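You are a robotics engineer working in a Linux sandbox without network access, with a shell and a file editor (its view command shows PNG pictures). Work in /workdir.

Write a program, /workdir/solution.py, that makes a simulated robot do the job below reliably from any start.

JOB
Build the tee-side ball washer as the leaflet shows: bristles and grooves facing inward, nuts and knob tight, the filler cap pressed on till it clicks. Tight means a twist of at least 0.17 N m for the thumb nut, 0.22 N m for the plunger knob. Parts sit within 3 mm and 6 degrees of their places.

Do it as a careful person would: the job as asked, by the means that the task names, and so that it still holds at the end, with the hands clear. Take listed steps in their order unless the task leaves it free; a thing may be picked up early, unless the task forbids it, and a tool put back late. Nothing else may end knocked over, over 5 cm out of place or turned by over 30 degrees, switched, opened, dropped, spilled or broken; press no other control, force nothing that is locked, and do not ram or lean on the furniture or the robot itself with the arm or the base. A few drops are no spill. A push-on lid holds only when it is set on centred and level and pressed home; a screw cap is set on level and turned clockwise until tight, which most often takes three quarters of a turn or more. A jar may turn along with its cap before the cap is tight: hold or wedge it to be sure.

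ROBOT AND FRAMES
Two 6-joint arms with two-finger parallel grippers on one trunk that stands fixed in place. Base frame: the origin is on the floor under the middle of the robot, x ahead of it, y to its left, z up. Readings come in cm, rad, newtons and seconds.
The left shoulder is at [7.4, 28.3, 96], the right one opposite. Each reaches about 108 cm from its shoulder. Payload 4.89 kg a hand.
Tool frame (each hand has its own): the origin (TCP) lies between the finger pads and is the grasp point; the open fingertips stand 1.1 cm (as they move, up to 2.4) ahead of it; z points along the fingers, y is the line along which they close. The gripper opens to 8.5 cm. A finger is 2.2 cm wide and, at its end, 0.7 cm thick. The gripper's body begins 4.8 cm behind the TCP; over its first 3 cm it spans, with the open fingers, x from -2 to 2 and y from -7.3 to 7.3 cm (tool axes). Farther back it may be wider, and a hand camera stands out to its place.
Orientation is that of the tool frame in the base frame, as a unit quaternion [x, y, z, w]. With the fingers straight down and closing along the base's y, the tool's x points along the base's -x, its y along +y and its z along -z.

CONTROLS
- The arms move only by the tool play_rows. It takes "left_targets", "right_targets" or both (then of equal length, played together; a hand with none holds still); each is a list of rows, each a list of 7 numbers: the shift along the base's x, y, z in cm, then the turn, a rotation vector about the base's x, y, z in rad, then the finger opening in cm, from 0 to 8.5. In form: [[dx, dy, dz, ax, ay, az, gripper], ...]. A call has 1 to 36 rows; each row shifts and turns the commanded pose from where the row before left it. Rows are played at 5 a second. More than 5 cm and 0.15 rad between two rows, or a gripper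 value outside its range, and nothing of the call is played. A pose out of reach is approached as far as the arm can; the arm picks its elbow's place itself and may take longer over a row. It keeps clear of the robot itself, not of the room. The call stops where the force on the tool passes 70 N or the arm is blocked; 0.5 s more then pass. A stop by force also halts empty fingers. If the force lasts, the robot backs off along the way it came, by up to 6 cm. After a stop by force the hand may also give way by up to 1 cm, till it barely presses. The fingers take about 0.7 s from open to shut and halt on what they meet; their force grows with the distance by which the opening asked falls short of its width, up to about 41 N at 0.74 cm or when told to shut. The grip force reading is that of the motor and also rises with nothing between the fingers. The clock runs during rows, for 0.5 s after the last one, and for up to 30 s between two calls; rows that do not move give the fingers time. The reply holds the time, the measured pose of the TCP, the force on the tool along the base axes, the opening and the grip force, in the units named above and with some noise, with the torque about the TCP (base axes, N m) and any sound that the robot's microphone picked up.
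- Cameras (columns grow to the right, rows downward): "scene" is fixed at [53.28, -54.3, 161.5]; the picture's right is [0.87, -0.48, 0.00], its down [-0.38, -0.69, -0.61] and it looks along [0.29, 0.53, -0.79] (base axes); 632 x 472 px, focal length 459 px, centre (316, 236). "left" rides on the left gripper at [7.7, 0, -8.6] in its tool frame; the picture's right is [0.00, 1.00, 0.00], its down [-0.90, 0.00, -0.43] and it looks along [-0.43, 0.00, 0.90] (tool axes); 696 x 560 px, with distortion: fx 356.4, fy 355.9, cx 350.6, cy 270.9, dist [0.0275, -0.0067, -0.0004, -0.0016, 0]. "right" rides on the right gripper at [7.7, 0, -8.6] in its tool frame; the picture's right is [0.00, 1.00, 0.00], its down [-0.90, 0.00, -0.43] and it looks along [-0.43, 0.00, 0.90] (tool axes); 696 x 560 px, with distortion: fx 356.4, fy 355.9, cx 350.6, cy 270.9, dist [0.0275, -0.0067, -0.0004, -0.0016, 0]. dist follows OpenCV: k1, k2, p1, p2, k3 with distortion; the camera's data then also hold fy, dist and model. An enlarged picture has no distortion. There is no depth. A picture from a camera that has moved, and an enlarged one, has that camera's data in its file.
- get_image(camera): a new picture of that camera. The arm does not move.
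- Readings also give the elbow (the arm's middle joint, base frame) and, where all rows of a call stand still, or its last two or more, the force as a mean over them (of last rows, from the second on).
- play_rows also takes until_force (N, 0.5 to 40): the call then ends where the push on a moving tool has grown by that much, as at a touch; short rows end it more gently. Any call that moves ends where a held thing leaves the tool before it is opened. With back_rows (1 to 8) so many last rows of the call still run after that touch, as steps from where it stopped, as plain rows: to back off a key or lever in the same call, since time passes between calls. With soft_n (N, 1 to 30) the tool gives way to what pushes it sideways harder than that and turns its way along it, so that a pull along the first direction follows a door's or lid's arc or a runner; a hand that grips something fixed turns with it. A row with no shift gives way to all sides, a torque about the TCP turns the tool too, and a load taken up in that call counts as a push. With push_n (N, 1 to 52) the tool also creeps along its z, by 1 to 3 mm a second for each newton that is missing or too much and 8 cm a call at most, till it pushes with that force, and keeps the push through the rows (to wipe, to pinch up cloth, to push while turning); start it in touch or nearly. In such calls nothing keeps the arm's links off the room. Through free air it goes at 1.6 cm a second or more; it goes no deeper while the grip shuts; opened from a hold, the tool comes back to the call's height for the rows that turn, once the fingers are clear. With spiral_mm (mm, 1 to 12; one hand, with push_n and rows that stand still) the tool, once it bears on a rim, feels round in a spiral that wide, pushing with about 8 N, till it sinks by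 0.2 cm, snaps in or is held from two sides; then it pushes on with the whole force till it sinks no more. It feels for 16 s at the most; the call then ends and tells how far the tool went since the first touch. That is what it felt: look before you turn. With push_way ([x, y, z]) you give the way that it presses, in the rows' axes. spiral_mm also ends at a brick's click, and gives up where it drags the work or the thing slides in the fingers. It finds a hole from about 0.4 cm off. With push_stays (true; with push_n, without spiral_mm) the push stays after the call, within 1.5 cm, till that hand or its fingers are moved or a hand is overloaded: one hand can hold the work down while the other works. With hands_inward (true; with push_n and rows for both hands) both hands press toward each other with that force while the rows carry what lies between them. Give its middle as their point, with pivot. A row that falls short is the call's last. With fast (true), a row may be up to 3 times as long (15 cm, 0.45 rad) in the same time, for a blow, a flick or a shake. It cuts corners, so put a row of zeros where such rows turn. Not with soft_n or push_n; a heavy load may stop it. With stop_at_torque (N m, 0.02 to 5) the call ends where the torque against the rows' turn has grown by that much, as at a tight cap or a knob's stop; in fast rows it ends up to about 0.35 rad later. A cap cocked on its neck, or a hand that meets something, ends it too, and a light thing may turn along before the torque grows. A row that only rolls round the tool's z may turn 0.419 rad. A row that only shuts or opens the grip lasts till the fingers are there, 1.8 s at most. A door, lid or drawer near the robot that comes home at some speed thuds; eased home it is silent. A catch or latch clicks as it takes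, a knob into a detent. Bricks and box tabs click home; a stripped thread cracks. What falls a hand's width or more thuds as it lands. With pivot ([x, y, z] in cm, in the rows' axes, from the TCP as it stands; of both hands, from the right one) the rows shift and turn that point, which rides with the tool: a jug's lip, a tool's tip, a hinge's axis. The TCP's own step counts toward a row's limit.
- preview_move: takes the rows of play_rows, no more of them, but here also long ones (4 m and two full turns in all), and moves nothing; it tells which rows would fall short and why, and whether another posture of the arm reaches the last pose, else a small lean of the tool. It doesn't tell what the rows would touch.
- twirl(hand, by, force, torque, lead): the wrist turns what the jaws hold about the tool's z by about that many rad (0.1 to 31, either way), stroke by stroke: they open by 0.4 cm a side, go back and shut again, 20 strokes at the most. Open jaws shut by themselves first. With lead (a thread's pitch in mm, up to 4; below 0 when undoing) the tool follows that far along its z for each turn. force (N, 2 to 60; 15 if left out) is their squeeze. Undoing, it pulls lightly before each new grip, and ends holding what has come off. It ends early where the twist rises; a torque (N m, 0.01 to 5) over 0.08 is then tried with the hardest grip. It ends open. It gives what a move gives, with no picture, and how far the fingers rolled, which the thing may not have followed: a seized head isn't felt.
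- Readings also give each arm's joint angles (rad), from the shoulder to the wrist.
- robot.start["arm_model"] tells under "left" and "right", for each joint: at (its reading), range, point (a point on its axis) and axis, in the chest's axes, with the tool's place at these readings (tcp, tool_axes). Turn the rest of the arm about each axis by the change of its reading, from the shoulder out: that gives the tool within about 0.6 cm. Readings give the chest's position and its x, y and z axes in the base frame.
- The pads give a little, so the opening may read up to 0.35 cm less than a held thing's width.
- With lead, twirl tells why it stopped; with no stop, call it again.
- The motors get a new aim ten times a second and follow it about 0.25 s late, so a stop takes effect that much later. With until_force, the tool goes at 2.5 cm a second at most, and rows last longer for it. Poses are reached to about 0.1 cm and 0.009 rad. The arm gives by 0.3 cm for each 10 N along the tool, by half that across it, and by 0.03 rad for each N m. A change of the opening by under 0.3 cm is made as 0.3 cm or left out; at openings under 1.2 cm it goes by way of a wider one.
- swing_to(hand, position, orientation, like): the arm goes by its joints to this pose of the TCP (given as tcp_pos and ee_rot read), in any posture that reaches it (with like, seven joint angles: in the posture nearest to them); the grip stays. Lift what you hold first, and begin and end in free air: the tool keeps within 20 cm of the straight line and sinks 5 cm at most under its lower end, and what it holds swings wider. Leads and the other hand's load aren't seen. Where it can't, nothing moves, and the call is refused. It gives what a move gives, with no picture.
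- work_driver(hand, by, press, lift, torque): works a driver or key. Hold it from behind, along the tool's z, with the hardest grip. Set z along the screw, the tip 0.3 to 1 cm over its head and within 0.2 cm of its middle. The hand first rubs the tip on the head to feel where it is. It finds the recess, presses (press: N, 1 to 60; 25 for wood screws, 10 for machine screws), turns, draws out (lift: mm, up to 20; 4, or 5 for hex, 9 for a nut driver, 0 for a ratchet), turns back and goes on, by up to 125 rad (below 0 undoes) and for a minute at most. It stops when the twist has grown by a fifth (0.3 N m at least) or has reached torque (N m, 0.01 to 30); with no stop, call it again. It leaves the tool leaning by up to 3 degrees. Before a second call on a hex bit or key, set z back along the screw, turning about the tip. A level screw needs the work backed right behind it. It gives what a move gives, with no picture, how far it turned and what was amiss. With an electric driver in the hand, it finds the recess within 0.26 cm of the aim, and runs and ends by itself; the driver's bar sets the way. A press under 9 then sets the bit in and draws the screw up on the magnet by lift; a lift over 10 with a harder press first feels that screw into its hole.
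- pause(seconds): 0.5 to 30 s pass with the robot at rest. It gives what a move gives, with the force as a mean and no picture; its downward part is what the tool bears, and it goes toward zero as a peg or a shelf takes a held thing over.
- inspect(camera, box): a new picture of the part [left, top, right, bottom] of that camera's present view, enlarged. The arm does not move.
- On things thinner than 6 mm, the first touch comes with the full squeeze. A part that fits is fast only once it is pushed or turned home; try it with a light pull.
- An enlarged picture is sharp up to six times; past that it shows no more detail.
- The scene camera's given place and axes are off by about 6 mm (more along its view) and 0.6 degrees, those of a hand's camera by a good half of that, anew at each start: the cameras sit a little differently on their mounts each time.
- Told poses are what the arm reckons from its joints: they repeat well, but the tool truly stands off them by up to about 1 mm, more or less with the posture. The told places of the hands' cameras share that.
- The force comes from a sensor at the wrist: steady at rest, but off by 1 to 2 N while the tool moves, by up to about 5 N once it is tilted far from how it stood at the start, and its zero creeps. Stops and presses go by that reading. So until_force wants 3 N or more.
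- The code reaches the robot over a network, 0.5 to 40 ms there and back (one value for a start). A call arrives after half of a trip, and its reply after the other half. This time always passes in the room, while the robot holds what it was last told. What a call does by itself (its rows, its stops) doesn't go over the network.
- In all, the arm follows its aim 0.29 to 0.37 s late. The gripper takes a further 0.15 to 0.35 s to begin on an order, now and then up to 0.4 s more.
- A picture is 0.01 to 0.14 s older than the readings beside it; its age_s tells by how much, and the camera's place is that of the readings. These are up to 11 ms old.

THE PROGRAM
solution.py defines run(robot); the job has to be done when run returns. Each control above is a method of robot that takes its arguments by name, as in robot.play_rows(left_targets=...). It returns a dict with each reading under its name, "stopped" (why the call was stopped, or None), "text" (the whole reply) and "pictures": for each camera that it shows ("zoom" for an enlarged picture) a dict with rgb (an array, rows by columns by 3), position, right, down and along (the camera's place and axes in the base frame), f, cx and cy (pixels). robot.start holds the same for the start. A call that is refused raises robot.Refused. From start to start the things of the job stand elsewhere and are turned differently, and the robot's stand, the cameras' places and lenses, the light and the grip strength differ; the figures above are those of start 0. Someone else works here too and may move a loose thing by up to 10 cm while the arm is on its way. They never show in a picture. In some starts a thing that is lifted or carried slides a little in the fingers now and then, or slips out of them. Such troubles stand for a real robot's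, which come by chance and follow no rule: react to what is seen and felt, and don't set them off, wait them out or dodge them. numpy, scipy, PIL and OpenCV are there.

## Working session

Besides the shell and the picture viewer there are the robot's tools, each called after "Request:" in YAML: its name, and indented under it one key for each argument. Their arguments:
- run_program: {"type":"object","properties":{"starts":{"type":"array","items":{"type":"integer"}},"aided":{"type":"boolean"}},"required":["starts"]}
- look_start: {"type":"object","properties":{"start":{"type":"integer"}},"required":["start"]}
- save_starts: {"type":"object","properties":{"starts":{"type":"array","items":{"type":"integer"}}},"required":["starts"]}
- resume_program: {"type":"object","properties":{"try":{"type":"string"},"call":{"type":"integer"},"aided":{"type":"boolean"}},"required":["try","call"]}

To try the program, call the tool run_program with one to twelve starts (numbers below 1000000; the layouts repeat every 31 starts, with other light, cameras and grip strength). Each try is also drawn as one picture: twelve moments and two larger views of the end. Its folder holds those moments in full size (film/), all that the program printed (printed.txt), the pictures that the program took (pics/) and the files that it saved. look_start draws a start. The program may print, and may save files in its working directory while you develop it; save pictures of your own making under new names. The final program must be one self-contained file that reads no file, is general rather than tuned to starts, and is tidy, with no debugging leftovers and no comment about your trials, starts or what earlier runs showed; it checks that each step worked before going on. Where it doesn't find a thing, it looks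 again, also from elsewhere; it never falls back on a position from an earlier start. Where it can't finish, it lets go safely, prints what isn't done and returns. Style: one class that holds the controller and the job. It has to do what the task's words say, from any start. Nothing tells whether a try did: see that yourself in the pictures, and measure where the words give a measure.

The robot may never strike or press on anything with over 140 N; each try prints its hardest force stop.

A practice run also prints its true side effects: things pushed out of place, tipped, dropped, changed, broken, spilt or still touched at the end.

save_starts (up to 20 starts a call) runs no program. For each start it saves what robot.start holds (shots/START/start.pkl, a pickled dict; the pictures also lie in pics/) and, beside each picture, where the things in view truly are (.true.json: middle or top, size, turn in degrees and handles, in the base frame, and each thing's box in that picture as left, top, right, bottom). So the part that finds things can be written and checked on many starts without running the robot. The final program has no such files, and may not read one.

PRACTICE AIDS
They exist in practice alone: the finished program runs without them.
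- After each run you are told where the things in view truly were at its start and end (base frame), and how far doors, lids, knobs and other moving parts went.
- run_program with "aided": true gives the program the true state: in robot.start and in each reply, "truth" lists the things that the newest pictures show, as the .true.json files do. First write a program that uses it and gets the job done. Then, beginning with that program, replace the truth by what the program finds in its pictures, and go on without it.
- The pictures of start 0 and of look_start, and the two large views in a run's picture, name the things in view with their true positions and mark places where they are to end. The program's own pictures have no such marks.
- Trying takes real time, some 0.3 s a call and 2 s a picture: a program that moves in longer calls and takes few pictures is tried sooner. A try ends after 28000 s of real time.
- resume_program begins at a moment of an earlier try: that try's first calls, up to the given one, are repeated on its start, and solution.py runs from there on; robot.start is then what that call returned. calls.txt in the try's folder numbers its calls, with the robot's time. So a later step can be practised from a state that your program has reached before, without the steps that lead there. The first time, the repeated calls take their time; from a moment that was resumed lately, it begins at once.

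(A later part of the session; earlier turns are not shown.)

```bash
cd /workdir; cat src/m_core.py
```

```text
class Washer:
    """The controller and the job."""

    def __init__(self, robot):
        self.robot = robot
        self.mishaps = (RuntimeError, ValueError, cv2.error, robot.Refused)
        self.reading = robot.start
        chest = pose(robot.start['chest position'], np.array(robot.start['chest axes'], float).T)
        self.hands = []
        for name, side in (('left', 1), ('right', -1)):
            lens = robot.start['pictures'][name]
            self.hands.append(Record(
                name=name, side=side, base=apply(chest, robot.start['arm_model'][name]['point'][0]),
                wall=NEAREST_WALL, opening=WIDE, held=None, mount=Record(error=np.eye(4), bench=None), f=lens['f'],
                centre=np.array([lens['cx'], lens['cy']]), size=np.array(np.shape(lens['rgb'])[1::-1])))
        self.left, self.right = self.hands
        self.things = []                        # each with a kind, a pose and a state
        self.tub = self.block = None
        self.bench = Record(top=np.ones(CELLS, bool), cloud=np.zeros((0, 3)))
        self.lost = []                          # things that are to be sought near where they were last
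        self.misses = []                        # places where a close look found nothing
        self.failed = []                        # tool poses of grasps that went wrong
        self.surveys = 0
        self.covered = self.clicked = False

    # ------------------------------------------------------------ moving

    def read(self, hand, what):
        return np.array(self.reading[f'{hand.name}_{what}'], float)

    def tool(self, hand):
        return pose(self.read(hand, 'tcp_pos'), Rotation.from_quat(self.read(hand, 'ee_rot')).as_matrix())

    def rows(self, hand, poses):
        poses = [self.tool(hand), *poses]
        return [[*map(float, b[:3, 3] - a[:3, 3]), *map(float, turn_between(a, b)), float(hand.opening)]
                for a, b in zip(poses, poses[1:])]

    def send(self, rows, **options):
        """Plays the rows of one or both hands; tells why they stopped, or None."""
        count = max(map(len, rows.values()))
        rows = {f'{name}_targets': r + [[0] * 6 + r[-1][6:]] * (count - len(r)) for name, r in rows.items()}
        for first in range(0, count, 36):
            self.reading = self.robot.play_rows(**{k: r[first:first + 36] for k, r in rows.items()}, **options)
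            self.clicked |= any(sound in str(self.reading.get('heard')) for sound in ('snap', 'click'))
            if self.reading['stopped']:
                return self.reading['stopped']
        return None

    def play(self, hand, poses, opening=None, **options):
        if opening is not None:
            hand.opening = float(np.clip(opening, 0, WIDE))
        return self.send({hand.name: self.rows(hand, poses or [self.tool(hand)])}, **options)

    def move(self, hand, poses, opening=None, **options):
        """Plays a move that has to run to its end."""
        stopped = self.play(hand, poses, opening, **options)
        if stopped:
            raise RuntimeError(stopped)

    def cloud(self, without=()):
        """Points on everything that stands on the bench."""
        return np.concatenate([self.bench.cloud] + [apply(thing.pose, MODELS[thing.kind].cloud)
                                                    for thing in self.others(*without)])

    def others(self, *without):
        return [thing for thing in self.things if thing.state != 'held' and not any(thing is w for w in without)]

    def room(self, hand, T, boxes, cloud):
        """The room that the hand and its load have at a pose."""
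        room = min(clearance(hand, T, boxes, cloud))
        if hand.held:
            room = min(room, load_clearance(hand.held.kind, T @ hand.held.in_hand, cloud))
        return room

    def route(self, hand, goal, opening):
        """Poses that lead to a goal over everything that stands in the way."""
        start, cloud = self.tool(hand), self.cloud()
        boxes = gripper_boxes(hand.held.hold.width) if hand.held else gripper_boxes(opening, hand.opening)

        def room(T):
            return self.room(hand, T, boxes, cloud)

        def way_out(T):
            """The nearest pose behind T, along the tool, from which the hand can rise."""
            least = min(1.0, room(T) - 0.15)
            behind = (shifted(T, -back * T[:3, 2]) for back in range(0, 14, 2))
            return next((B for B in behind if all(room(shifted(B, Z * h)) >= least for h in range(1, 19, 2))), T)

        def free(T, ample):
            wanted = min([ample] + [there - 0.15 + 0.25 * np.linalg.norm(T[:2, 3] - at) for at, there in ends])
            return reaches(hand, T, spare) and room(T) >= wanted

        spare = next((spare for spare in np.arange(-0.7, -15, -1) if reaches(hand, start, spare + 0.2)), -0.7)
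        out, into = way_out(start), way_out(goal)
        ends = [(T[:2, 3], room(T)) for T in (start, out, into, goal)]
        for ample in (2.2, 1.0, 0.3):
            for height in [0, *np.arange(min(out[2, 3], into[2, 3]) + 3, 124, 3.0)]:
                raised = [drawn_in(hand, shifted(T, Z * (height - T[2, 3]))) for T in (out, into) if T[2, 3] < height]
                corners = [start, out, *raised, into, goal]
                legs = list(zip(corners, corners[1:]))
                if all(free(T, ample) for a, b in legs for T in glide(hand, a, b, 2.0, 0.12)[:-1]):
                    return [T for a, b in legs for T in glide(hand, a, b)]
        raise RuntimeError(f'the {hand.name} hand has no free way')

    def free_fingers(self, hand, opening):
        """Raises a hand till its fingers have room to go to an opening."""
        T, boxes, cloud = self.tool(hand), gripper_boxes(hand.opening, opening), self.cloud()
        if abs(opening - hand.opening) > 0.2:
            rise = next((r for r in range(12) if clearance(hand, shifted(T, Z * r), boxes, cloud)[0] > 0.7), 0)
            if rise:
                self.move(hand, line(T, shifted(T, Z * rise), 1.5))

    def travel(self, hand, goal, opening=None):
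        """Takes a hand to a pose, once the other one is out of its way."""
        other = self.right if hand is self.left else self.left
        if self.tool(other)[1, 3] * other.side < 44 or self.tool(other)[0, 3] > 56:
            self.park(other)
        self.go(hand, goal, opening)

    def go(self, hand, goal, opening=None):
        opening = hand.opening if opening is None or hand.held else opening
        self.free_fingers(hand, opening)
        self.move(hand, self.route(hand, goal, opening) + [goal], opening)
        if np.linalg.norm(self.tool(hand)[:3, 3] - goal[:3, 3]) > 1.0:
            raise RuntimeError(f'the {hand.name} hand fell short')

    def park(self, hand):
        roll = np.clip(roll_of(hand, self.tool(hand)), -2.0, 2.0)
        self.go(hand, rolled(hand, np.array([46.0, 47.0 * hand.side, 108.0]), -Z, roll))

    # ------------------------------------------------------------ looking

    def look(self, hand, at=None, radius=None):
        """A picture without distortion: of the whole view, or enlarged around a place."""
        T, half = self.tool(hand), hand.size / 2
        middle = half
        if at is not None:
            q = apply(inverse(T @ CAMERA), at)
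            half = half * np.clip(hand.f * radius * np.linalg.norm(q) / max(q[2], 1) ** 2 / half[1], 1 / 6, 1)
            middle = np.clip(q[:2] / max(q[2], 1) * hand.f + hand.centre, half, hand.size - half)
        box = [int(round(v)) for v in (*(middle - half), *(middle + half))]
        view = make_view(self.robot.inspect(camera=hand.name, box=box)['pictures']['zoom'], hand.mount)
        fingers = gripper_boxes(float(self.read(hand, 'opening'))).corners[5:]
        view.hidden = [([convex(corners) for corners in fingers], T, 0.06)]
        if hand.held:
            view.hidden.append((MODELS[hand.held.kind].solids, T @ hand.held.in_hand, 0.06))
        return view

    def viewpoint(self, hand, at, distance, unlike=(), roll=None, slant=0.0, without=()):
        """A tool pose from which the camera sees a place, from another side than the given eyes."""
        now, cloud, boxes = self.tool(hand), self.cloud(), gripper_boxes(WIDE)
        wish, keen = (roll_of(hand, now), 0.8) if roll is None else (roll, 5.0)
        outward = unit((at - hand.base) * (1, 1, 0))
        options = []
        for lean in np.radians((0, 16, 32, 46, 58, -16)):
            z = unit(outward * np.sin(lean) - Z * np.cos(lean) + slant * np.cross(Z, outward))
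            for turn in (np.clip(wish, -2.8, 2.8), *np.linspace(-2.8, 2.8, 9)):
                R = rolled(hand, at - z * 10, z, turn)[:3, :3]
                for aside in (0, -0.38, 0.38):
                    ray = R @ unit(np.array([-0.25, aside, 1]))
                    for far in (1, 1.35, 1.8):
                        T = pose(at - ray * distance * far - R @ CAMERA[:3, 3], R)
                        alike = sum(max(0, 36 - angle(ray, at - eye)) / 4 for eye in unlike)
                        options.append(((angle(ray, -Z) / 25) ** 2 + keen * abs(turn - wish) + alike + 4 * (far - 1)
                                        + abs(lean) + np.linalg.norm(T[:3, 3] - now[:3, 3]) / 40, T))
        bodies = [(MODELS[o.kind].solids, o.pose, 0.8) for o in self.others(*without) if o.state != 'loose']
        usable = []
        for _, T in sorted(options, key=lambda option: option[0]):
            if reaches(hand, T, 1.0) and T[2, 3] > BENCH + 8 and self.room(hand, T, boxes, cloud) > 2.2:
                if not screened(at[None] + Z, (T @ CAMERA)[:3, 3], bodies)[0]:
                    return T
                usable.append(T)
        if not usable:
            raise RuntimeError(f'the {hand.name} camera cannot get near enough')
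        return usable[0]

    def close_views(self, hand, at, radius, count=2, without=(), unlike=()):
        """Pictures of a place, each from another side than the others and than the given views."""
        views = []
        for _ in range(count):
            eyes = [view.told[:3, 3] for view in (*unlike, *views)]
            self.travel(hand, self.viewpoint(hand, at, 17 + 0.7 * radius, eyes, without=without), WIDE)
            views.append(self.look(hand, at, radius))
        return views

    def wide_views(self):
        """Four pictures of the whole bench; each further survey takes them from elsewhere."""
        x, slant, shift = ((69, 0.05, 0), (66, 0.12, -6), (73, 0.0, 3))[self.surveys % 3]
        self.surveys += 1
        views = []
        for places in ((44, -16), (15, -45)):
            rows = {}
            for hand, y in zip(self.hands, places):
                goal = frame((x, y + shift, 121), (slant, 0, -1), Y)
                opening = hand.opening if hand.held else WIDE
                self.free_fingers(hand, opening)
                way, hand.opening = self.route(hand, goal, opening), opening
                rows[hand.name] = self.rows(hand, way + [goal])
            self.send(rows)
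            views += [self.look(hand) for hand in self.hands]
        for k, hand in enumerate(self.hands):
            hand.mount.bench = np.mean([bench_colour(view) for view in views[k::2]], 0)
        return views

    def add(self, kind, T, state):
        self.things.append(Record(kind=kind, pose=T, state=state, seat=None, doubted=False))
        return self.things[-1]

    def forget(self, thing):
        self.things = [other for other in self.things if other is not thing]

    def lose(self, thing):
        self.forget(thing)
        self.lost.append(thing)

    def standing(self, views, kind, others=(), least=0.4):
        """The pose of the tub or the brush block, which stand level on the bench; None if it isn't seen."""
        shape, starts = MODELS[kind], []
        turns = [level(0, 0, 0, degrees) for degrees in range(0, 360 // len(PARTS[kind].twins), 5)]
        for _, T in sightings(views, kind, self.bench.top, others)[:2]:
            starts += silhouette_search(views, kind, apply(T, shape.middle), 4.0, turns, [BENCH + shape.middle[2]],
                                        others)
        chosen = []
        for _, T in sorted(starts, key=lambda start: -start[0]):
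            if len(chosen) < 4 and all(apart(kind, T, other) > 18 or np.linalg.norm(T[:3, 3] - other[:3, 3]) > 3
                                       for other in chosen):
                chosen.append(T)
        results = [fit(views, kind, T @ pose(turn=twin), ON_BENCH, (1.0, 0.8, 0.6, 0.4, 0.3, 0.2), others)
                   for T in chosen for twin in PARTS[kind].twins]
        best = max(results, key=lambda result: result.evidence, default=None)
        return best.pose if best and best.found > least else None

    @staticmethod
    def carry(stand, riders, T):
        for thing in riders:
            thing.pose = T @ inverse(stand.pose) @ thing.pose
        stand.pose = T

    def set_tub(self, T):
        self.carry(self.tub, [thing for thing in self.things if thing.state == 'fitted'], T)

    def calibrate(self, hand):
        """Finds how the hand's camera truly sits, from views of the tub all round."""
        at, views = apply(self.tub.pose, (0, 0, FLANGE + 0.5)), []
        for distance, roll, slant in ((21, -2.4, 0), (30, -1.2, 0.5), (21, 0, -0.5), (30, 1.2, 0.5), (21, 2.4, 0)):
            eyes = [view.told[:3, 3] for view in views[-1:]]
            self.travel(hand, self.viewpoint(hand, at, distance, eyes, roll, slant * hand.side, [self.tub]), WIDE)
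            views.append(self.look(hand, at, 9.5))
        start, results = self.standing(views, 'tub', self.others(self.tub), 0), []
        for twin in () if start is None else PARTS['tub'].twins:
            hand.mount.error, before = hand.mount.error.copy(), hand.mount.error
            results.append(fit(views, 'tub', start @ pose(turn=twin), ON_BENCH, COARSE + FINE + FINE[-1:],
                               self.others(self.tub), mount=hand.mount))
            results[-1].error, hand.mount.error = hand.mount.error, before
        best = max(results, key=lambda result: result.found, default=None)
        if best is None or best.found < 0.6:
            raise RuntimeError('the tub does not show clearly')
        hand.mount.error = best.error
        self.set_tub(best.pose)

    def see_bench(self, views):
        self.bench = surroundings(views, self.others())
        self.left.wall = self.bench.wall

    def take_stock(self, views):
        """Finds the loose parts in the wide views."""
        self.things = [thing for thing in self.things if thing.state != 'loose']
        self.see_bench(views)
        area = morph(self.bench.top, cv2.MORPH_ERODE, 1.0)
        for kind in ('cover', 'gasket', 'paddle', 'strip', 'rail', 'knob', 'bumper', 'cap', 'nut'):
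            wanted = self.missing(kind)
            if wanted <= 0:
                continue
            ranked, others = [], self.others()
            for score, T in sightings(views, kind, area, others)[:wanted + 2]:
                result = recognise(views, kind, T, 0.8, others, ('flat',))
                at = apply(T, MODELS[kind].middle)
                missed = sum(k == kind and np.linalg.norm((at - p)[:2]) < 1.5 for k, p in self.misses)
                if result:
                    score, T = score + 0.5 * result.overlap, result.pose
                if score > 0.25:
                    ranked.append((score - 0.2 * missed, T))
            for _, T in sorted(ranked, key=lambda item: -item[0])[:wanted]:
                self.add(kind, T, 'loose')

    def nearer_hand(self, at):
        return min(self.hands, key=lambda hand: np.linalg.norm((at - hand.base)[:2]) - 6 * (hand is self.right))

    def locate(self, thing):
        """Measures a loose thing from near by; tells whether it is there."""
        shape, others = MODELS[thing.kind], self.others(thing)
        at = apply(thing.pose, shape.middle)
        if thing.state == 'astray':
            homes = [stand.pose @ T for stand, places in ((self.block, RACKED), (self.tub, STEPS))
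                     for kind, T in places if kind == thing.kind]
            views = self.close_views(self.nearer_hand(at), at, 1.2 * shape.radius + 3, 3, [thing])
            result = recognise(views, thing.kind, thing.pose, 1.5 + 0.2 * shape.radius, others,
                               ('flat', 'leaning', 'tumbled'),
                               [T for T in homes if np.linalg.norm((T[:3, 3] - at)[:2]) < 3])
        else:
            views = []
            for _ in range(2):
                views = self.close_views(self.nearer_hand(at), at, shape.radius + 2.5, 2, [thing], views)
                result = recognise(views, thing.kind, thing.pose, 1.6, others, ('flat', 'leaning'), [thing.pose])
                if result:
                    break
        if result is None or any(other.kind == thing.kind and other.state in ('fitted', 'racked') and np.linalg.norm(
                apply(other.pose, shape.middle) - apply(result.pose, shape.middle)) < 1.0 for other in others):
            return False
        thing.pose = settled(thing.kind, result.pose)
        return True

    def hunt(self, kind, place):
        """Seeks a thing that may lie anyhow, and on anything, around a place; None if it isn't there."""
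        at, others = np.r_[place[:2], BENCH + 4], self.others()
        views = self.close_views(self.nearer_hand(at), at, 22, 3)
        seats = [seat for k, seat in STEPS if k == kind and not any(thing.seat is seat for thing in others)]
        points = [apply(self.tub.pose @ seat, MODELS[kind].middle) for seat in seats
                  if np.median([colour_share(view, kind, self.tub.pose @ seat, others) for view in views]) > 0.6]
        for point in (glimpses(views, kind, at, morph(self.bench.top, cv2.MORPH_DILATE, 8.0), others)[:2] + points):
            thing = self.add(kind, pose(point - MODELS[kind].middle), 'astray')
            if self.locate(thing):
                for seat in seats:
                    off = inverse(self.tub.pose @ seat) @ thing.pose
                    if np.hypot(*off[:2, 3]) < 0.4 and any(angle(T[:3, 2], Z) < 6 and T[0, 0] > 0.9
                                                           for T in forms(kind, off)):
                        thing.state, thing.seat = 'fitted', seat
                return thing
            self.forget(thing)
        return None

    def missing(self, kind):
        """How many things of a kind are not accounted for."""
        return sum(k == kind for k, _ in STEPS) - sum(thing.kind == kind for thing in self.things)

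    def find(self, kind):
        """A thing of this kind that is still to be fitted, with its pose measured."""
        for places in ((), [self.tub.pose[:3, 3]], [self.block.pose[:3, 3]], ()):
            for thing in [t for state in ('astray', 'racked', 'loose') for t in self.things
                          if t.kind == kind and t.state == state]:
                if thing.state == 'racked' or self.locate(thing):
                    return thing
                self.misses.append((kind, apply(thing.pose, MODELS[kind].middle)))
                self.forget(thing)
                places = [self.misses[-1][1], *places]
            for place in places:
                thing = self.hunt(kind, place)
                if thing:
                    return thing
            self.take_stock(self.wide_views())
        raise RuntimeError(f'the {PARTS[kind].name} is not to be seen')

    def get_bearings(self):
        """Finds the tub and the brush block, sets the cameras right and finds the other parts."""
        for _ in range(3):
            views = self.wide_views()
            tub = self.standing(views, 'tub')
            rack = None if tub is None else self.standing(views, 'rack', [Record(kind='tub', pose=tub)])
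            if rack is not None:
                break
        else:
            raise RuntimeError('the tub or the brush block is not to be seen')
        self.things = []
        self.tub = self.add('tub', tub, 'standing')
        self.block = block = self.add('rack', rack, 'standing')
        self.see_bench(views)
        for hand in self.hands[::-1]:
            self.calibrate(hand)
        at = apply(rack, (0, 0, 9))
        close = self.close_views(self.nearer_hand(at), at, 14, without=[block])
        starts = [rack, self.standing(views, 'rack', [self.tub]), self.standing(close, 'rack', [self.tub])]
        seen = max((fit(close, 'rack', T, ON_BENCH, (0.8, 0.6, 0.4, 0.3, 0.2, 0.12), [self.tub])
                    for T in starts if T is not None), key=lambda result: result.evidence)
        if seen.found < 0.55:
            raise RuntimeError('the brush block does not show clearly')
        block.kind, block.pose = 'block', seen.pose
        for kind, T in RACKED:
            self.add(kind, seen.pose @ T, 'racked')
        self.take_stock(views)
```

```bash
cd /workdir; cat src/n_job.py
```

```text
    # ------------------------------------------------------------ taking and setting down

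    def grip_holds(self, hand):
        return -0.6 < self.read(hand, 'opening') - hand.held.hold.width < 0.3

    def take(self, thing, pick):
        """Looks once more from just above a thing, grips it and lifts it."""
        hand, shape, name = pick.hand, MODELS[thing.kind], PARTS[thing.kind].name
        top = apply(thing.pose, shape.corners)[:, 2].max()
        back = np.clip(top - pick.tool[2, 3] + 3.5, 3.5, 6.0)
        self.failed.append(pick.tool)
        self.travel(hand, shifted(pick.tool, -back * pick.tool[:3, 2]), pick.opening)
        view = self.look(hand, apply(thing.pose, shape.middle), shape.radius + 1.0)
        seen = fit([view], thing.kind, thing.pose, (0.15, 0.15, 0.02, 0.015, 0.015, 0.04), FINE, self.others(thing))
        if seen.found < 0.55:
            raise RuntimeError(f'the {name} is not where it was')
        goal, thing.pose = seen.pose @ inverse(thing.pose) @ pick.tool, seen.pose
        near = shifted(goal, -1.0 * goal[:3, 2])
        self.move(hand, line(self.tool(hand), near, 0.5) + line(near, goal, 0.35) + [goal], until_force=7)
        self.aim(hand, goal)
        self.move(hand, [], 0)
        thing.in_hand = thing.as_taken = gripped(thing.kind, inverse(self.tool(hand)) @ thing.pose, pick.hold)
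        thing.hold, thing.state, hand.held = pick.hold, 'held', thing
        if not self.grip_holds(hand):
            self.let_go(hand, 'loose', pick.opening - pick.hold.width)
            raise RuntimeError(f'the fingers have no good hold of the {name}')
        self.move(hand, line(self.tool(hand), shifted(self.tool(hand), Z * pick.rise), 1.0))
        self.failed.pop()

    def aim(self, hand, goal, point=(0, 0, 0), within=0.055):
        """Brings a point of the tool frame to its place as closely as the arm can."""
        for _ in range(3):
            T = self.tool(hand)
            off = apply(goal, point) - apply(T, point)
            if np.linalg.norm(turn_between(T, goal)) > 0.012:
                self.move(hand, line(T, goal) + [goal])
            elif abs(off).max() > within:
                self.move(hand, [shifted(T, off)] * 2)
            else:
                break

    def measure_load(self, hand):
        """Finds how the held thing sits between the pads, where it may have slid down or tipped."""
        thing, T = hand.held, self.tool(hand)
        shape, start = MODELS[thing.kind], T @ thing.as_taken
        view = self.look(hand, apply(start, shape.middle), shape.radius + 1.2)
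        view.hidden.pop()
        pivot, firm = apply(start, thing.hold.at), (0.15, 0.1, 0.01, 0.005, 0.004 * shape.radius, 0.015)
        guesses = [(start, firm, FINE), (T @ thing.in_hand, firm, FINE)]
        for slide in np.arange(0, min(3.1, 0.5 + 0.5 * shape.radius), 0.3):
            for tip in (0, -0.2, 0.2):
                guesses.append((shifted(turned(start, T[:3, 1] * tip, pivot), -Z * slide),
                                (0.2, 0.1, 0.15, 0.005, 0.1 if tip or shape.radius < 5 else 0.03, 0.015),
                                (0.6, 0.4) + FINE if tip else FINE))
        results = [fit([view], thing.kind, *guess, self.others(), T[:3, :3], pivot) for guess in guesses]
        most = max(result.count for result in results)

        def merit(result):
            aside = np.linalg.norm((apply(result.pose, shape.middle) - apply(start, shape.middle))[:2])
            tipped_by = np.linalg.norm(turn_between(start, result.pose))
            return (result.found * min(1, result.count / (0.6 * most + 0.1)) - 3 * result.gap
                    - 0.5 * min(aside, 0.4) - 0.5 * min(tipped_by, 0.1) + 0.08 * (result is results[0]))

        best = max(results, key=merit)
        if best.found < 0.45 or not self.grip_holds(hand):
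            raise RuntimeError(f'the {PARTS[thing.kind].name} does not sit well in the hand')
        thing.in_hand = inverse(T) @ best.pose

    def let_go(self, hand, state, margin, back=3.0):
        """Opens the fingers a little and draws them off the thing."""
        thing, T = hand.held, self.tool(hand)
        thing.pose, thing.state, hand.held = T @ thing.in_hand, state, None
        self.play(hand, [], thing.hold.width + margin)
        self.move(hand, line(self.tool(hand), shifted(self.tool(hand), -back * T[:3, 2]), 1.0))

    def free_spots(self, thing, keep_free=None):
        """Clear places on the bench within easy reach, each with a cost, the best first."""
        radius, taken = np.hypot(*np.sort(MODELS[thing.kind].half)[1:]), np.zeros(CELLS, bool)
        taken[tuple(place_cell(self.cloud([thing])).T)] = True
        if keep_free is not None:
            taken |= keep_free
        room, inside = (CELL * cv2.distanceTransform(mask.astype(np.uint8), cv2.DIST_L2, 5)
                        for mask in (~taken, self.bench.top))
        cells = np.argwhere((room > radius + 1.2) & (inside > radius + 3))
        cells = cells[(cells % 8 == 0).all(1)]
        places, where = cell_place(cells), tuple(cells.T)
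        cost = 0.4 * (radius + 5 - room[where]).clip(0) + 0.3 * (radius + 7 - inside[where]).clip(0)
        cost += 0.3 * (radius + 17 - np.linalg.norm(places - self.tub.pose[:2, 3], axis=1)).clip(0)
        cost += 0.06 * np.linalg.norm(places - thing.pose[:2, 3], axis=1)
        far = [np.linalg.norm(self.tub.pose[:2, 3] - hand.base[:2]) for hand in self.hands]
        workers = [hand for hand, distance in zip(self.hands, far) if distance <= max(81, min(far))]
        cost += np.min([np.linalg.norm(places - hand.base[:2], axis=1) - 85 for hand in workers], 0).clip(0)
        spots = []
        for k in np.argsort(cost):
            if len(spots) < 40 and all(np.linalg.norm(places[k] - place) > 4 for place, _ in spots):
                spots.append((places[k], cost[k]))
        return spots

    def set_down(self, hand, keep_free=None):
        """Sets the held thing down on a clear place, upright if the grip allows it."""
        thing = hand.held
        thing.pose = self.tool(hand) @ thing.in_hand
        way = parking(hand, thing.kind, thing.in_hand, thing.hold, thing.pose, self.free_spots(thing, keep_free),
                      self.cloud())
        if way is None:
            raise RuntimeError(f'there is no place to set the {PARTS[thing.kind].name} down')
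        goal = shifted(way.rest, Z * way.lift) @ inverse(thing.in_hand)
        self.travel(hand, shifted(goal, Z * 3.0))
        with suppress(RuntimeError):
            self.measure_load(hand)
        height = apply(self.tool(hand) @ thing.in_hand, MODELS[thing.kind].corners)[:, 2].min() - BENCH
        self.sink(hand, min(3.0, height), 3, 0.15)
        self.let_go(hand, 'loose', 1.2, 4.0)
        thing.pose = way.rest

    def bring_near(self, thing, keep_free=None):
        """Moves a thing to where it is easier to take, and turns it nearer to upright."""
        spots, rest = self.free_spots(thing, keep_free), self.cloud([thing])
        pick = picks(self.hands, thing, self.cloud(), rest, self.failed, lambda hand, in_hand, grasp, budget:
                     parking(hand, thing.kind, in_hand, grasp.hold, thing.pose, spots, rest, budget))
        if pick is None:
            return self.drag(thing)
        self.take(thing, pick)
        self.measure_load(pick.hand)
        self.set_down(pick.hand, keep_free)

    def drag(self, thing):
        """Draws a thing that no grip can get at into the open."""
        plan = dragging(self.hands, thing, self.cloud([thing]), morph(self.bench.top, cv2.MORPH_ERODE, 14.0))
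        if plan is None or thing.state == 'racked':
            raise RuntimeError(f'neither hand can take the {PARTS[thing.kind].name}')
        hand, back = plan.hand, -4 * plan.tool[:3, 2]
        self.travel(hand, shifted(plan.tool, back), 0)
        self.move(hand, line(self.tool(hand), shifted(plan.tool, Z * 0.6), 0.5), until_force=7)
        self.sink(hand, 0.9, 4)
        start = self.tool(hand)
        self.play(hand, line(start, shifted(start, plan.way), 0.4), push_n=7, push_way=[0, 0, -1])
        thing.pose, thing.state = shifted(thing.pose, (self.tool(hand) - start)[:3, 3] * (1, 1, 0)), 'astray'
        self.move(hand, line(self.tool(hand), shifted(self.tool(hand), back + Z), 1.0))

    # ------------------------------------------------------------ the tub

    def best_stand(self):
        """The best place for the tub within the arms' reach, and the loose things in its way."""
        here, best = self.tub.pose[:2, 3], None
        loose = [thing for thing in self.things if thing.state in ('loose', 'astray')]
        fixed = tuple(place_cell(self.cloud([self.tub, *loose])).T)
        cells = [tuple(place_cell(apply(thing.pose, MODELS[thing.kind].cloud)).T) for thing in loose]
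        top = morph(self.bench.top, cv2.MORPH_ERODE, 3.0)
        for place in [here, *(np.array((x, y)) for x in np.arange(66, 88, 1.5) for y in np.arange(-12, 28, 1.5))]:
            far = [max(0.0, np.linalg.norm(place - hand.base[:2]) - 80) for hand in self.hands]
            cost = 3 * far[0] + min(1.5 * far[1], 7.0)
            if place is not here:
                cost += 2.5 + 0.08 * np.linalg.norm(place - here)
            if (far[0] > 1 and place is not here) or (best and cost > best.cost):
                continue
            in_way = []
            if place is not here:
                swept = footprint(self.tub.pose, place, 1.5)
                if swept[fixed].any() or (swept & ~top).any():
                    continue
                swept = footprint(self.tub.pose, place, 3.5)
                in_way = [thing for thing, where in zip(loose, cells) if swept[where].any()]
                cost += 1.5 * len(in_way) + swept[fixed].any()
            if best is None or cost < best.cost:
                best = Record(place=place, in_way=in_way, cost=cost)
        return best

    def draw_tub(self, place):
        """Pinches a wall of the tub, takes most of its weight and draws it over the bench."""
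        hand, T, way = self.left, self.tub.pose, np.r_[place - self.tub.pose[:2, 3], 0]
        cloud, boxes, options = self.cloud([self.tub]), gripper_boxes(4.6), []
        for side in (1, -1):
            for lean in (0, -10, 10, -20, 20, -28, 28):
                for facing in (1, -1):
                    z = pose(turn=Y * np.radians(lean))[:3, :3] @ -Z
                    G = T @ frame(np.array([0, side * 3.93, FLANGE - 0.8]) - 0.3 * z, z, facing * Y)
                    poses = [G, shifted(G, way), shifted(G, -5 * G[:3, 2])]
                    if all(reaches(hand, P, 0.3) and clearance(hand, P, boxes, cloud)[0] > 1 for P in poses):
                        options.append((abs(lean) / 5 - side * T[:3, 1] @ unit(way) + abs(roll_of(hand, G)) / 4, G))
        if not options:
            raise RuntimeError('the tub is out of reach')
        G = min(options, key=lambda option: option[0])[1]
        self.travel(hand, shifted(G, -7 * G[:3, 2]), 4.6)
        self.examine(hand)
        G = self.tub.pose @ inverse(T) @ G
        self.move(hand, line(self.tool(hand), G, 0.5), until_force=8)
        self.move(hand, [], 0)
        corners = [shifted(self.tool(hand), shift) for shift in (0 * Z, 0.7 * Z, way + 0.7 * Z, way)]
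        stopped = self.play(hand, [P for a, b in zip(corners, corners[1:]) for P in line(a, b, 0.5)], until_force=25)
        self.set_tub(shifted(self.tub.pose, (self.tool(hand)[:3, 3] - G[:3, 3]) * (1, 1, 0)))
        self.play(hand, [], 4.6)
        self.move(hand, line(self.tool(hand), shifted(self.tool(hand), -6 * G[:3, 2]), 1.0))
        self.calibrate(hand)
        if stopped:
            raise RuntimeError('the tub did not slide freely')

    def fitted(self, kind):
        return next((thing for thing in self.things if thing.kind == kind and thing.state == 'fitted'), None)

    def examine(self, hand):
        """A picture of the washer's top; its place is brought up to date from the tub or, later, the cover."""
        view = self.look(hand, apply(self.tub.pose, Z * FLANGE), 10.0)
        lead = self.fitted('cover') if self.covered else self.tub
        seen = fit([view], lead.kind, lead.pose, (0.3, 0.3, 0.04, 0.002, 0.002, 0.03), (0.4,) + FINE,
                   self.others(lead))
        if seen.found < 0.55:
            raise RuntimeError('the tub is not where it was')
        T = seen.pose @ inverse(lead.pose) @ self.tub.pose
        top = apply(T, Z * (FLANGE + 2 * self.covered))
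        self.set_tub(level(top[0], top[1], BENCH, yaw_of(T)))
        return view

    def bring_tub_near(self):
        for _ in range(8):
            stand = self.best_stand()
            if np.linalg.norm(stand.place - self.tub.pose[:2, 3]) < 1.0:
                return
            if stand.in_way:
                thing = stand.in_way[0]
                if self.locate(thing):
                    self.bring_near(thing, footprint(self.tub.pose, stand.place, 6.0))
                else:
                    self.forget(thing)
                    self.take_stock(self.wide_views())
            else:
                self.draw_tub(stand.place)

    # ------------------------------------------------------------ fitting

    def fetch(self, kind, seat):
        """Takes a part in a grip with which it can be put on its seat; tells with which hand."""
        for _ in range(6):
            thing = self.find(kind)
            if thing.state == 'fitted':
                raise RuntimeError(f'the {PARTS[kind].name} is on a seat already')
            rest = self.cloud([thing])
            pick = picks(self.hands, thing, self.cloud(), rest, self.failed, lambda hand, in_hand, grasp, budget:
                         None if PARTS[kind].round and grasp.aside else
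                         placing(hand, kind, in_hand, grasp.hold, self.tub.pose @ seat, rest, budget))
            if pick:
                self.take(thing, pick)
                return pick.hand
            self.bring_near(thing)
        raise RuntimeError(f'no grip is found for the {PARTS[kind].name}')

    def seated(self, view, thing):
        """The pose of a part that is down on its seat, where it has some play; None if it doesn't show."""
        seen = fit([view], thing.kind, self.tub.pose @ thing.seat, (0.1, 0.1, 1e-3, 1e-4, 1e-4, 0.05), FINE,
                   self.others(thing))
        return seen.pose if seen.found > 0.6 else None

    def seat_in(self, view, kind, seat):
        """Where a seat truly is, given the play of the part that carries it."""
        T, base = self.tub.pose @ seat, self.fitted(PARTS[kind].base)
        seen = None if base is None else self.seated(view, base)
        if seen is not None:
            carried = seen @ inverse(base.seat) @ seat
            T = shifted(T, (carried - T)[:3, 3].clip(-0.2, 0.2) * (1, 1, 0))
        return T

    def line_up(self, hand, seat):
        """Brings the held part over its seat; tells its pose when seated and the height at which to let go."""
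        thing, part = hand.held, PARTS[hand.held.kind]
        rise = part.entry - seat[2, 3]

        def plan(T):
            way = placing(hand, thing.kind, thing.in_hand, thing.hold, T, self.cloud(), slack=7)
            if way is None:
                raise RuntimeError(f'the {part.name} cannot be put in as it is held')
            return way

        self.measure_load(hand)
        hover = shifted(plan(self.tub.pose @ seat).seat, Z * (rise + 2.5)) @ inverse(thing.in_hand)
        aside = min(4.5, apply(thing.in_hand, MODELS[thing.kind].corners)[:, 0].max()) * (part.lean < 50)
        top = max(0.0, self.height() - part.entry - 1.0)
        self.travel(hand, drawn_in(hand, shifted(hover, Z * top - aside * unit(hover[:3, 0] * (1, 1, 0)))))
        self.measure_load(hand)
        way = plan(self.seat_in(self.examine(hand), thing.kind, seat))
        thing.seat = seat
        self.go(hand, shifted(way.seat, Z * (rise + 2.2)) @ inverse(thing.in_hand))
        return way

    def height(self):
        """The height of the washer as it stands."""
        return max(apply(thing.pose, MODELS[thing.kind].corners)[:, 2].max() for thing in self.things
                   if thing.state == 'fitted' or thing is self.tub) - BENCH

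    def lower(self, hand, to, force, step=0.1):
        """Moves a hand to a pose below it unless it meets a force; tells whether it met one."""
        stopped = self.play(hand, line(self.tool(hand), to, step), until_force=force)
        if hand.held and not self.grip_holds(hand):
            raise RuntimeError(f'the {PARTS[hand.held.kind].name} has left the hand')
        return bool(stopped)

    def sink(self, hand, depth, force, step=0.1):
        return self.lower(hand, shifted(self.tool(hand), -Z * depth), force, step)

    def slip_on(self, hand, way, tries):
        """Lowers the held part into its slot or on to its stud, trying around the aim; tells whether it went."""
        thing, part = hand.held, PARTS[hand.held.kind]
        rim = shifted(way.seat, Z * (part.entry - thing.seat[2, 3])) @ inverse(thing.in_hand)
        foot = apply(thing.in_hand, 2 * MODELS[thing.kind].middle * (way.seat[2, 2] < 0))
        early = self.lower(hand, shifted(rim, Z * 0.5), 5, 0.3)
        above = (self.tool(hand) - rim)[2, 3] + 0.7 if early else 0.5
        offsets = sorted(((x + y / 2, y * 0.87) for x in range(-3, 4) for y in range(-3, 4)),
                         key=lambda offset: np.hypot(*offset))
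        for offset in offsets[:tries]:
            self.move(hand, [shifted(self.tool(hand), Z * (above - (self.tool(hand) - rim)[2, 3]))])
            self.aim(hand, shifted(rim, way.seat[:3, :2] @ offset * 0.1 + Z * above), foot)
            self.sink(hand, above + part.bite + 0.4, 5)
            height = (self.tool(hand) - rim)[2, 3]
            if height < -part.bite:
                return True
            above = max(above, height + 0.55)
        self.move(hand, line(self.tool(hand), shifted(self.tool(hand), Z * 2.5), 1.0))
        return False

    def put_on(self, kind, seat):
        """Fetches a part, unless a hand has it already, and lets it down on its seat."""
        hand = next((hand for hand in self.hands if hand.held), None) or self.fetch(kind, seat)
        thing, self.clicked = hand.held, False
        for tries in (13, 31):
            way = self.line_up(hand, seat)
            if self.slip_on(hand, way, tries):
                break
            thing.seat = None
        else:
            raise RuntimeError(f'the {PARTS[kind].name} does not go on')
        depth = (self.tool(hand) - shifted(way.seat, Z * way.height) @ inverse(thing.in_hand))[2, 3]
        self.sink(hand, depth, *((10, 0.5) if depth > 3 else (5, 0.15)))
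        self.let_go(hand, 'fitted', 0.7)
        thing.pose, thing.doubted = self.tub.pose @ seat, False
        return thing

    # ------------------------------------------------------------ driving home

    def stand_over(self, at, opening):
        """Takes a hand to a little above a place on the washer, fingers down; tells which hand."""
        cloud, boxes = self.cloud(), gripper_boxes(opening)
        for hand in sorted(self.hands, key=lambda hand: np.linalg.norm(self.tool(hand)[:3, 3] - at)):
            roll = np.clip(roll_of(hand, self.tool(hand)), -2.8, 2.8)
            for rise in np.arange(4.5, 12):
                T = rolled(hand, at + Z * rise, -Z, roll)
                if reaches(hand, T) and min(clearance(hand, T, boxes, cloud)) > 1.2:
                    self.travel(hand, T, opening)
                    return hand
        raise RuntimeError('the washer is out of reach')

    def gauge(self, hand, thing):
        """Measures a part that was put on; tells how far its highest side stands above its seat."""
        part = PARTS[thing.kind]
        view = self.examine(hand)
        seat = self.seat_in(view, thing.kind, thing.seat)
        others = self.others(thing)
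        spread = (0.04, 0.04, 0.5, *[0.002 if part.round or part.lean > 50 else 0.03] * 2, 0.05)
        best = None
        for aside in (0 * Z, X, -X, Y, -Y):
            for height in np.arange(0, part.entry - thing.seat[2, 3] + 0.2, 0.4):
                seen = fit([view], thing.kind, shifted(seat, 0.15 * aside + Z * height), spread, FINE, others)
                if best is None or seen.evidence > best.evidence:
                    best = seen
                if best.found > 0.85:
                    break
            if best.found > 0.65:
                break
        if best.found < 0.55 or (best.found < 0.9 and colour_share(view, thing.kind, best.pose, others) < 0.08):
            if thing.doubted:
                self.lose(thing)
            thing.doubted = True
            raise RuntimeError(f'the {part.name} is not on its seat')
        height = max(((best.pose - seat) @ (x, y, 0, 1))[2] for x, y in part.presses)
        down = self.seated(view, thing) if height < 0.25 else None
        thing.pose, thing.doubted = best.pose if down is None else down, False
        return height

    def top_of(self, thing):
        return apply(thing.pose, Z * 2 * MODELS[thing.kind].middle[2])

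    def press(self, thing, force):
        """Presses on the highest side of a part with the shut fingers."""
        points = [apply(thing.pose, (x, y, 0)) for x, y in PARTS[thing.kind].presses]
        at, own = max(points, key=lambda point: point[2]), apply(thing.pose, MODELS[thing.kind].cloud)
        at[2] = own[np.linalg.norm((own - at)[:, :2], axis=1) < 0.8, 2].max()
        hand = self.stand_over(at, 0)
        start, cloud, boxes = self.tool(hand), self.cloud([thing]), gripper_boxes(0)
        poses = [rolled(hand, at + Z * (fingertip(0) + 0.6), -Z, roll) for roll in np.linspace(-2.8, 2.8, 15)]
        goal = max(poses, key=lambda T: clearance(hand, shifted(T, -Z), boxes, cloud, 0.8)[0]
                   - 0.02 * abs(roll_of(hand, T) - roll_of(hand, start)))
        self.go(hand, shifted(goal, Z * (start - goal)[2, 3]))
        self.move(hand, line(self.tool(hand), goal, 0.5), until_force=8)
        self.aim(hand, goal)
        self.sink(hand, thing.pose[2, 3] - BENCH - thing.seat[2, 3] + 1.0 + 0.04 * force, force)
        self.move(hand, line(self.tool(hand), shifted(self.tool(hand), Z * 3), 1.0))

    def press_home(self, thing):
        """Sees to it that a part is down on its seat; the cap has to click."""
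        cap = thing.kind == 'cap'
        for tried, force in enumerate((28, 40, 40, None) if cap else (10, 20, 20, None)):
            height = self.gauge(self.stand_over(self.top_of(thing), 5.0), thing)
            if cap and self.clicked and height < 0.6:
                return
            if height < (0.3 if tried else 0.22) and not (cap and force):
                return
            if force:
                self.press(thing, force)
        thing.state = 'astray'
        raise RuntimeError(f'the {PARTS[thing.kind].name} does not go home')

    def screw_down(self, thing):
        """Turns a nut or the knob down its thread till it is tight."""
        part, hold = PARTS[thing.kind], PARTS[thing.kind].grips[0]
        hand, tight = self.stand_over(self.top_of(thing), hold.width + 1.4), 0
        for _ in range(8):
            height = self.gauge(hand, thing)
            if tight and height < (0.2 if tight == 1 else 0.35):
                return
            at = apply(thing.pose, hold.at) + Z * (fingertip(hold.width) - hold.depth + 0.15)
            goal = rolled(hand, at, -Z, roll_of(hand, self.tool(hand)))
            self.move(hand, line(self.tool(hand), goal, 0.4) + [goal], until_force=7)
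            self.aim(hand, goal)
            self.reading = self.robot.twirl(hand=hand.name, by=15.0, force=15, torque=part.torque,
                                            lead=10 * part.pitch)
            tight = tight + 1 if 'torque asked' in str(self.reading['stopped']) else 0
            self.move(hand, line(self.tool(hand), shifted(self.tool(hand), Z * 2.0), 1.0), hold.width + 1.4)
        raise RuntimeError(f'the {part.name} does not come tight')

    def fit_part(self, kind, seat):
        thing = next((thing for thing in self.things if thing.state == 'fitted' and thing.seat is seat), None)
        thing = thing or self.put_on(kind, seat)
        if PARTS[kind].pitch:
            self.screw_down(thing)
        else:
            self.press_home(thing)
        if kind == 'cover':                     # it hides the tub, and its holes tell where the studs are
            self.covered, self.tub.pose = True, thing.pose @ inverse(seat)
```

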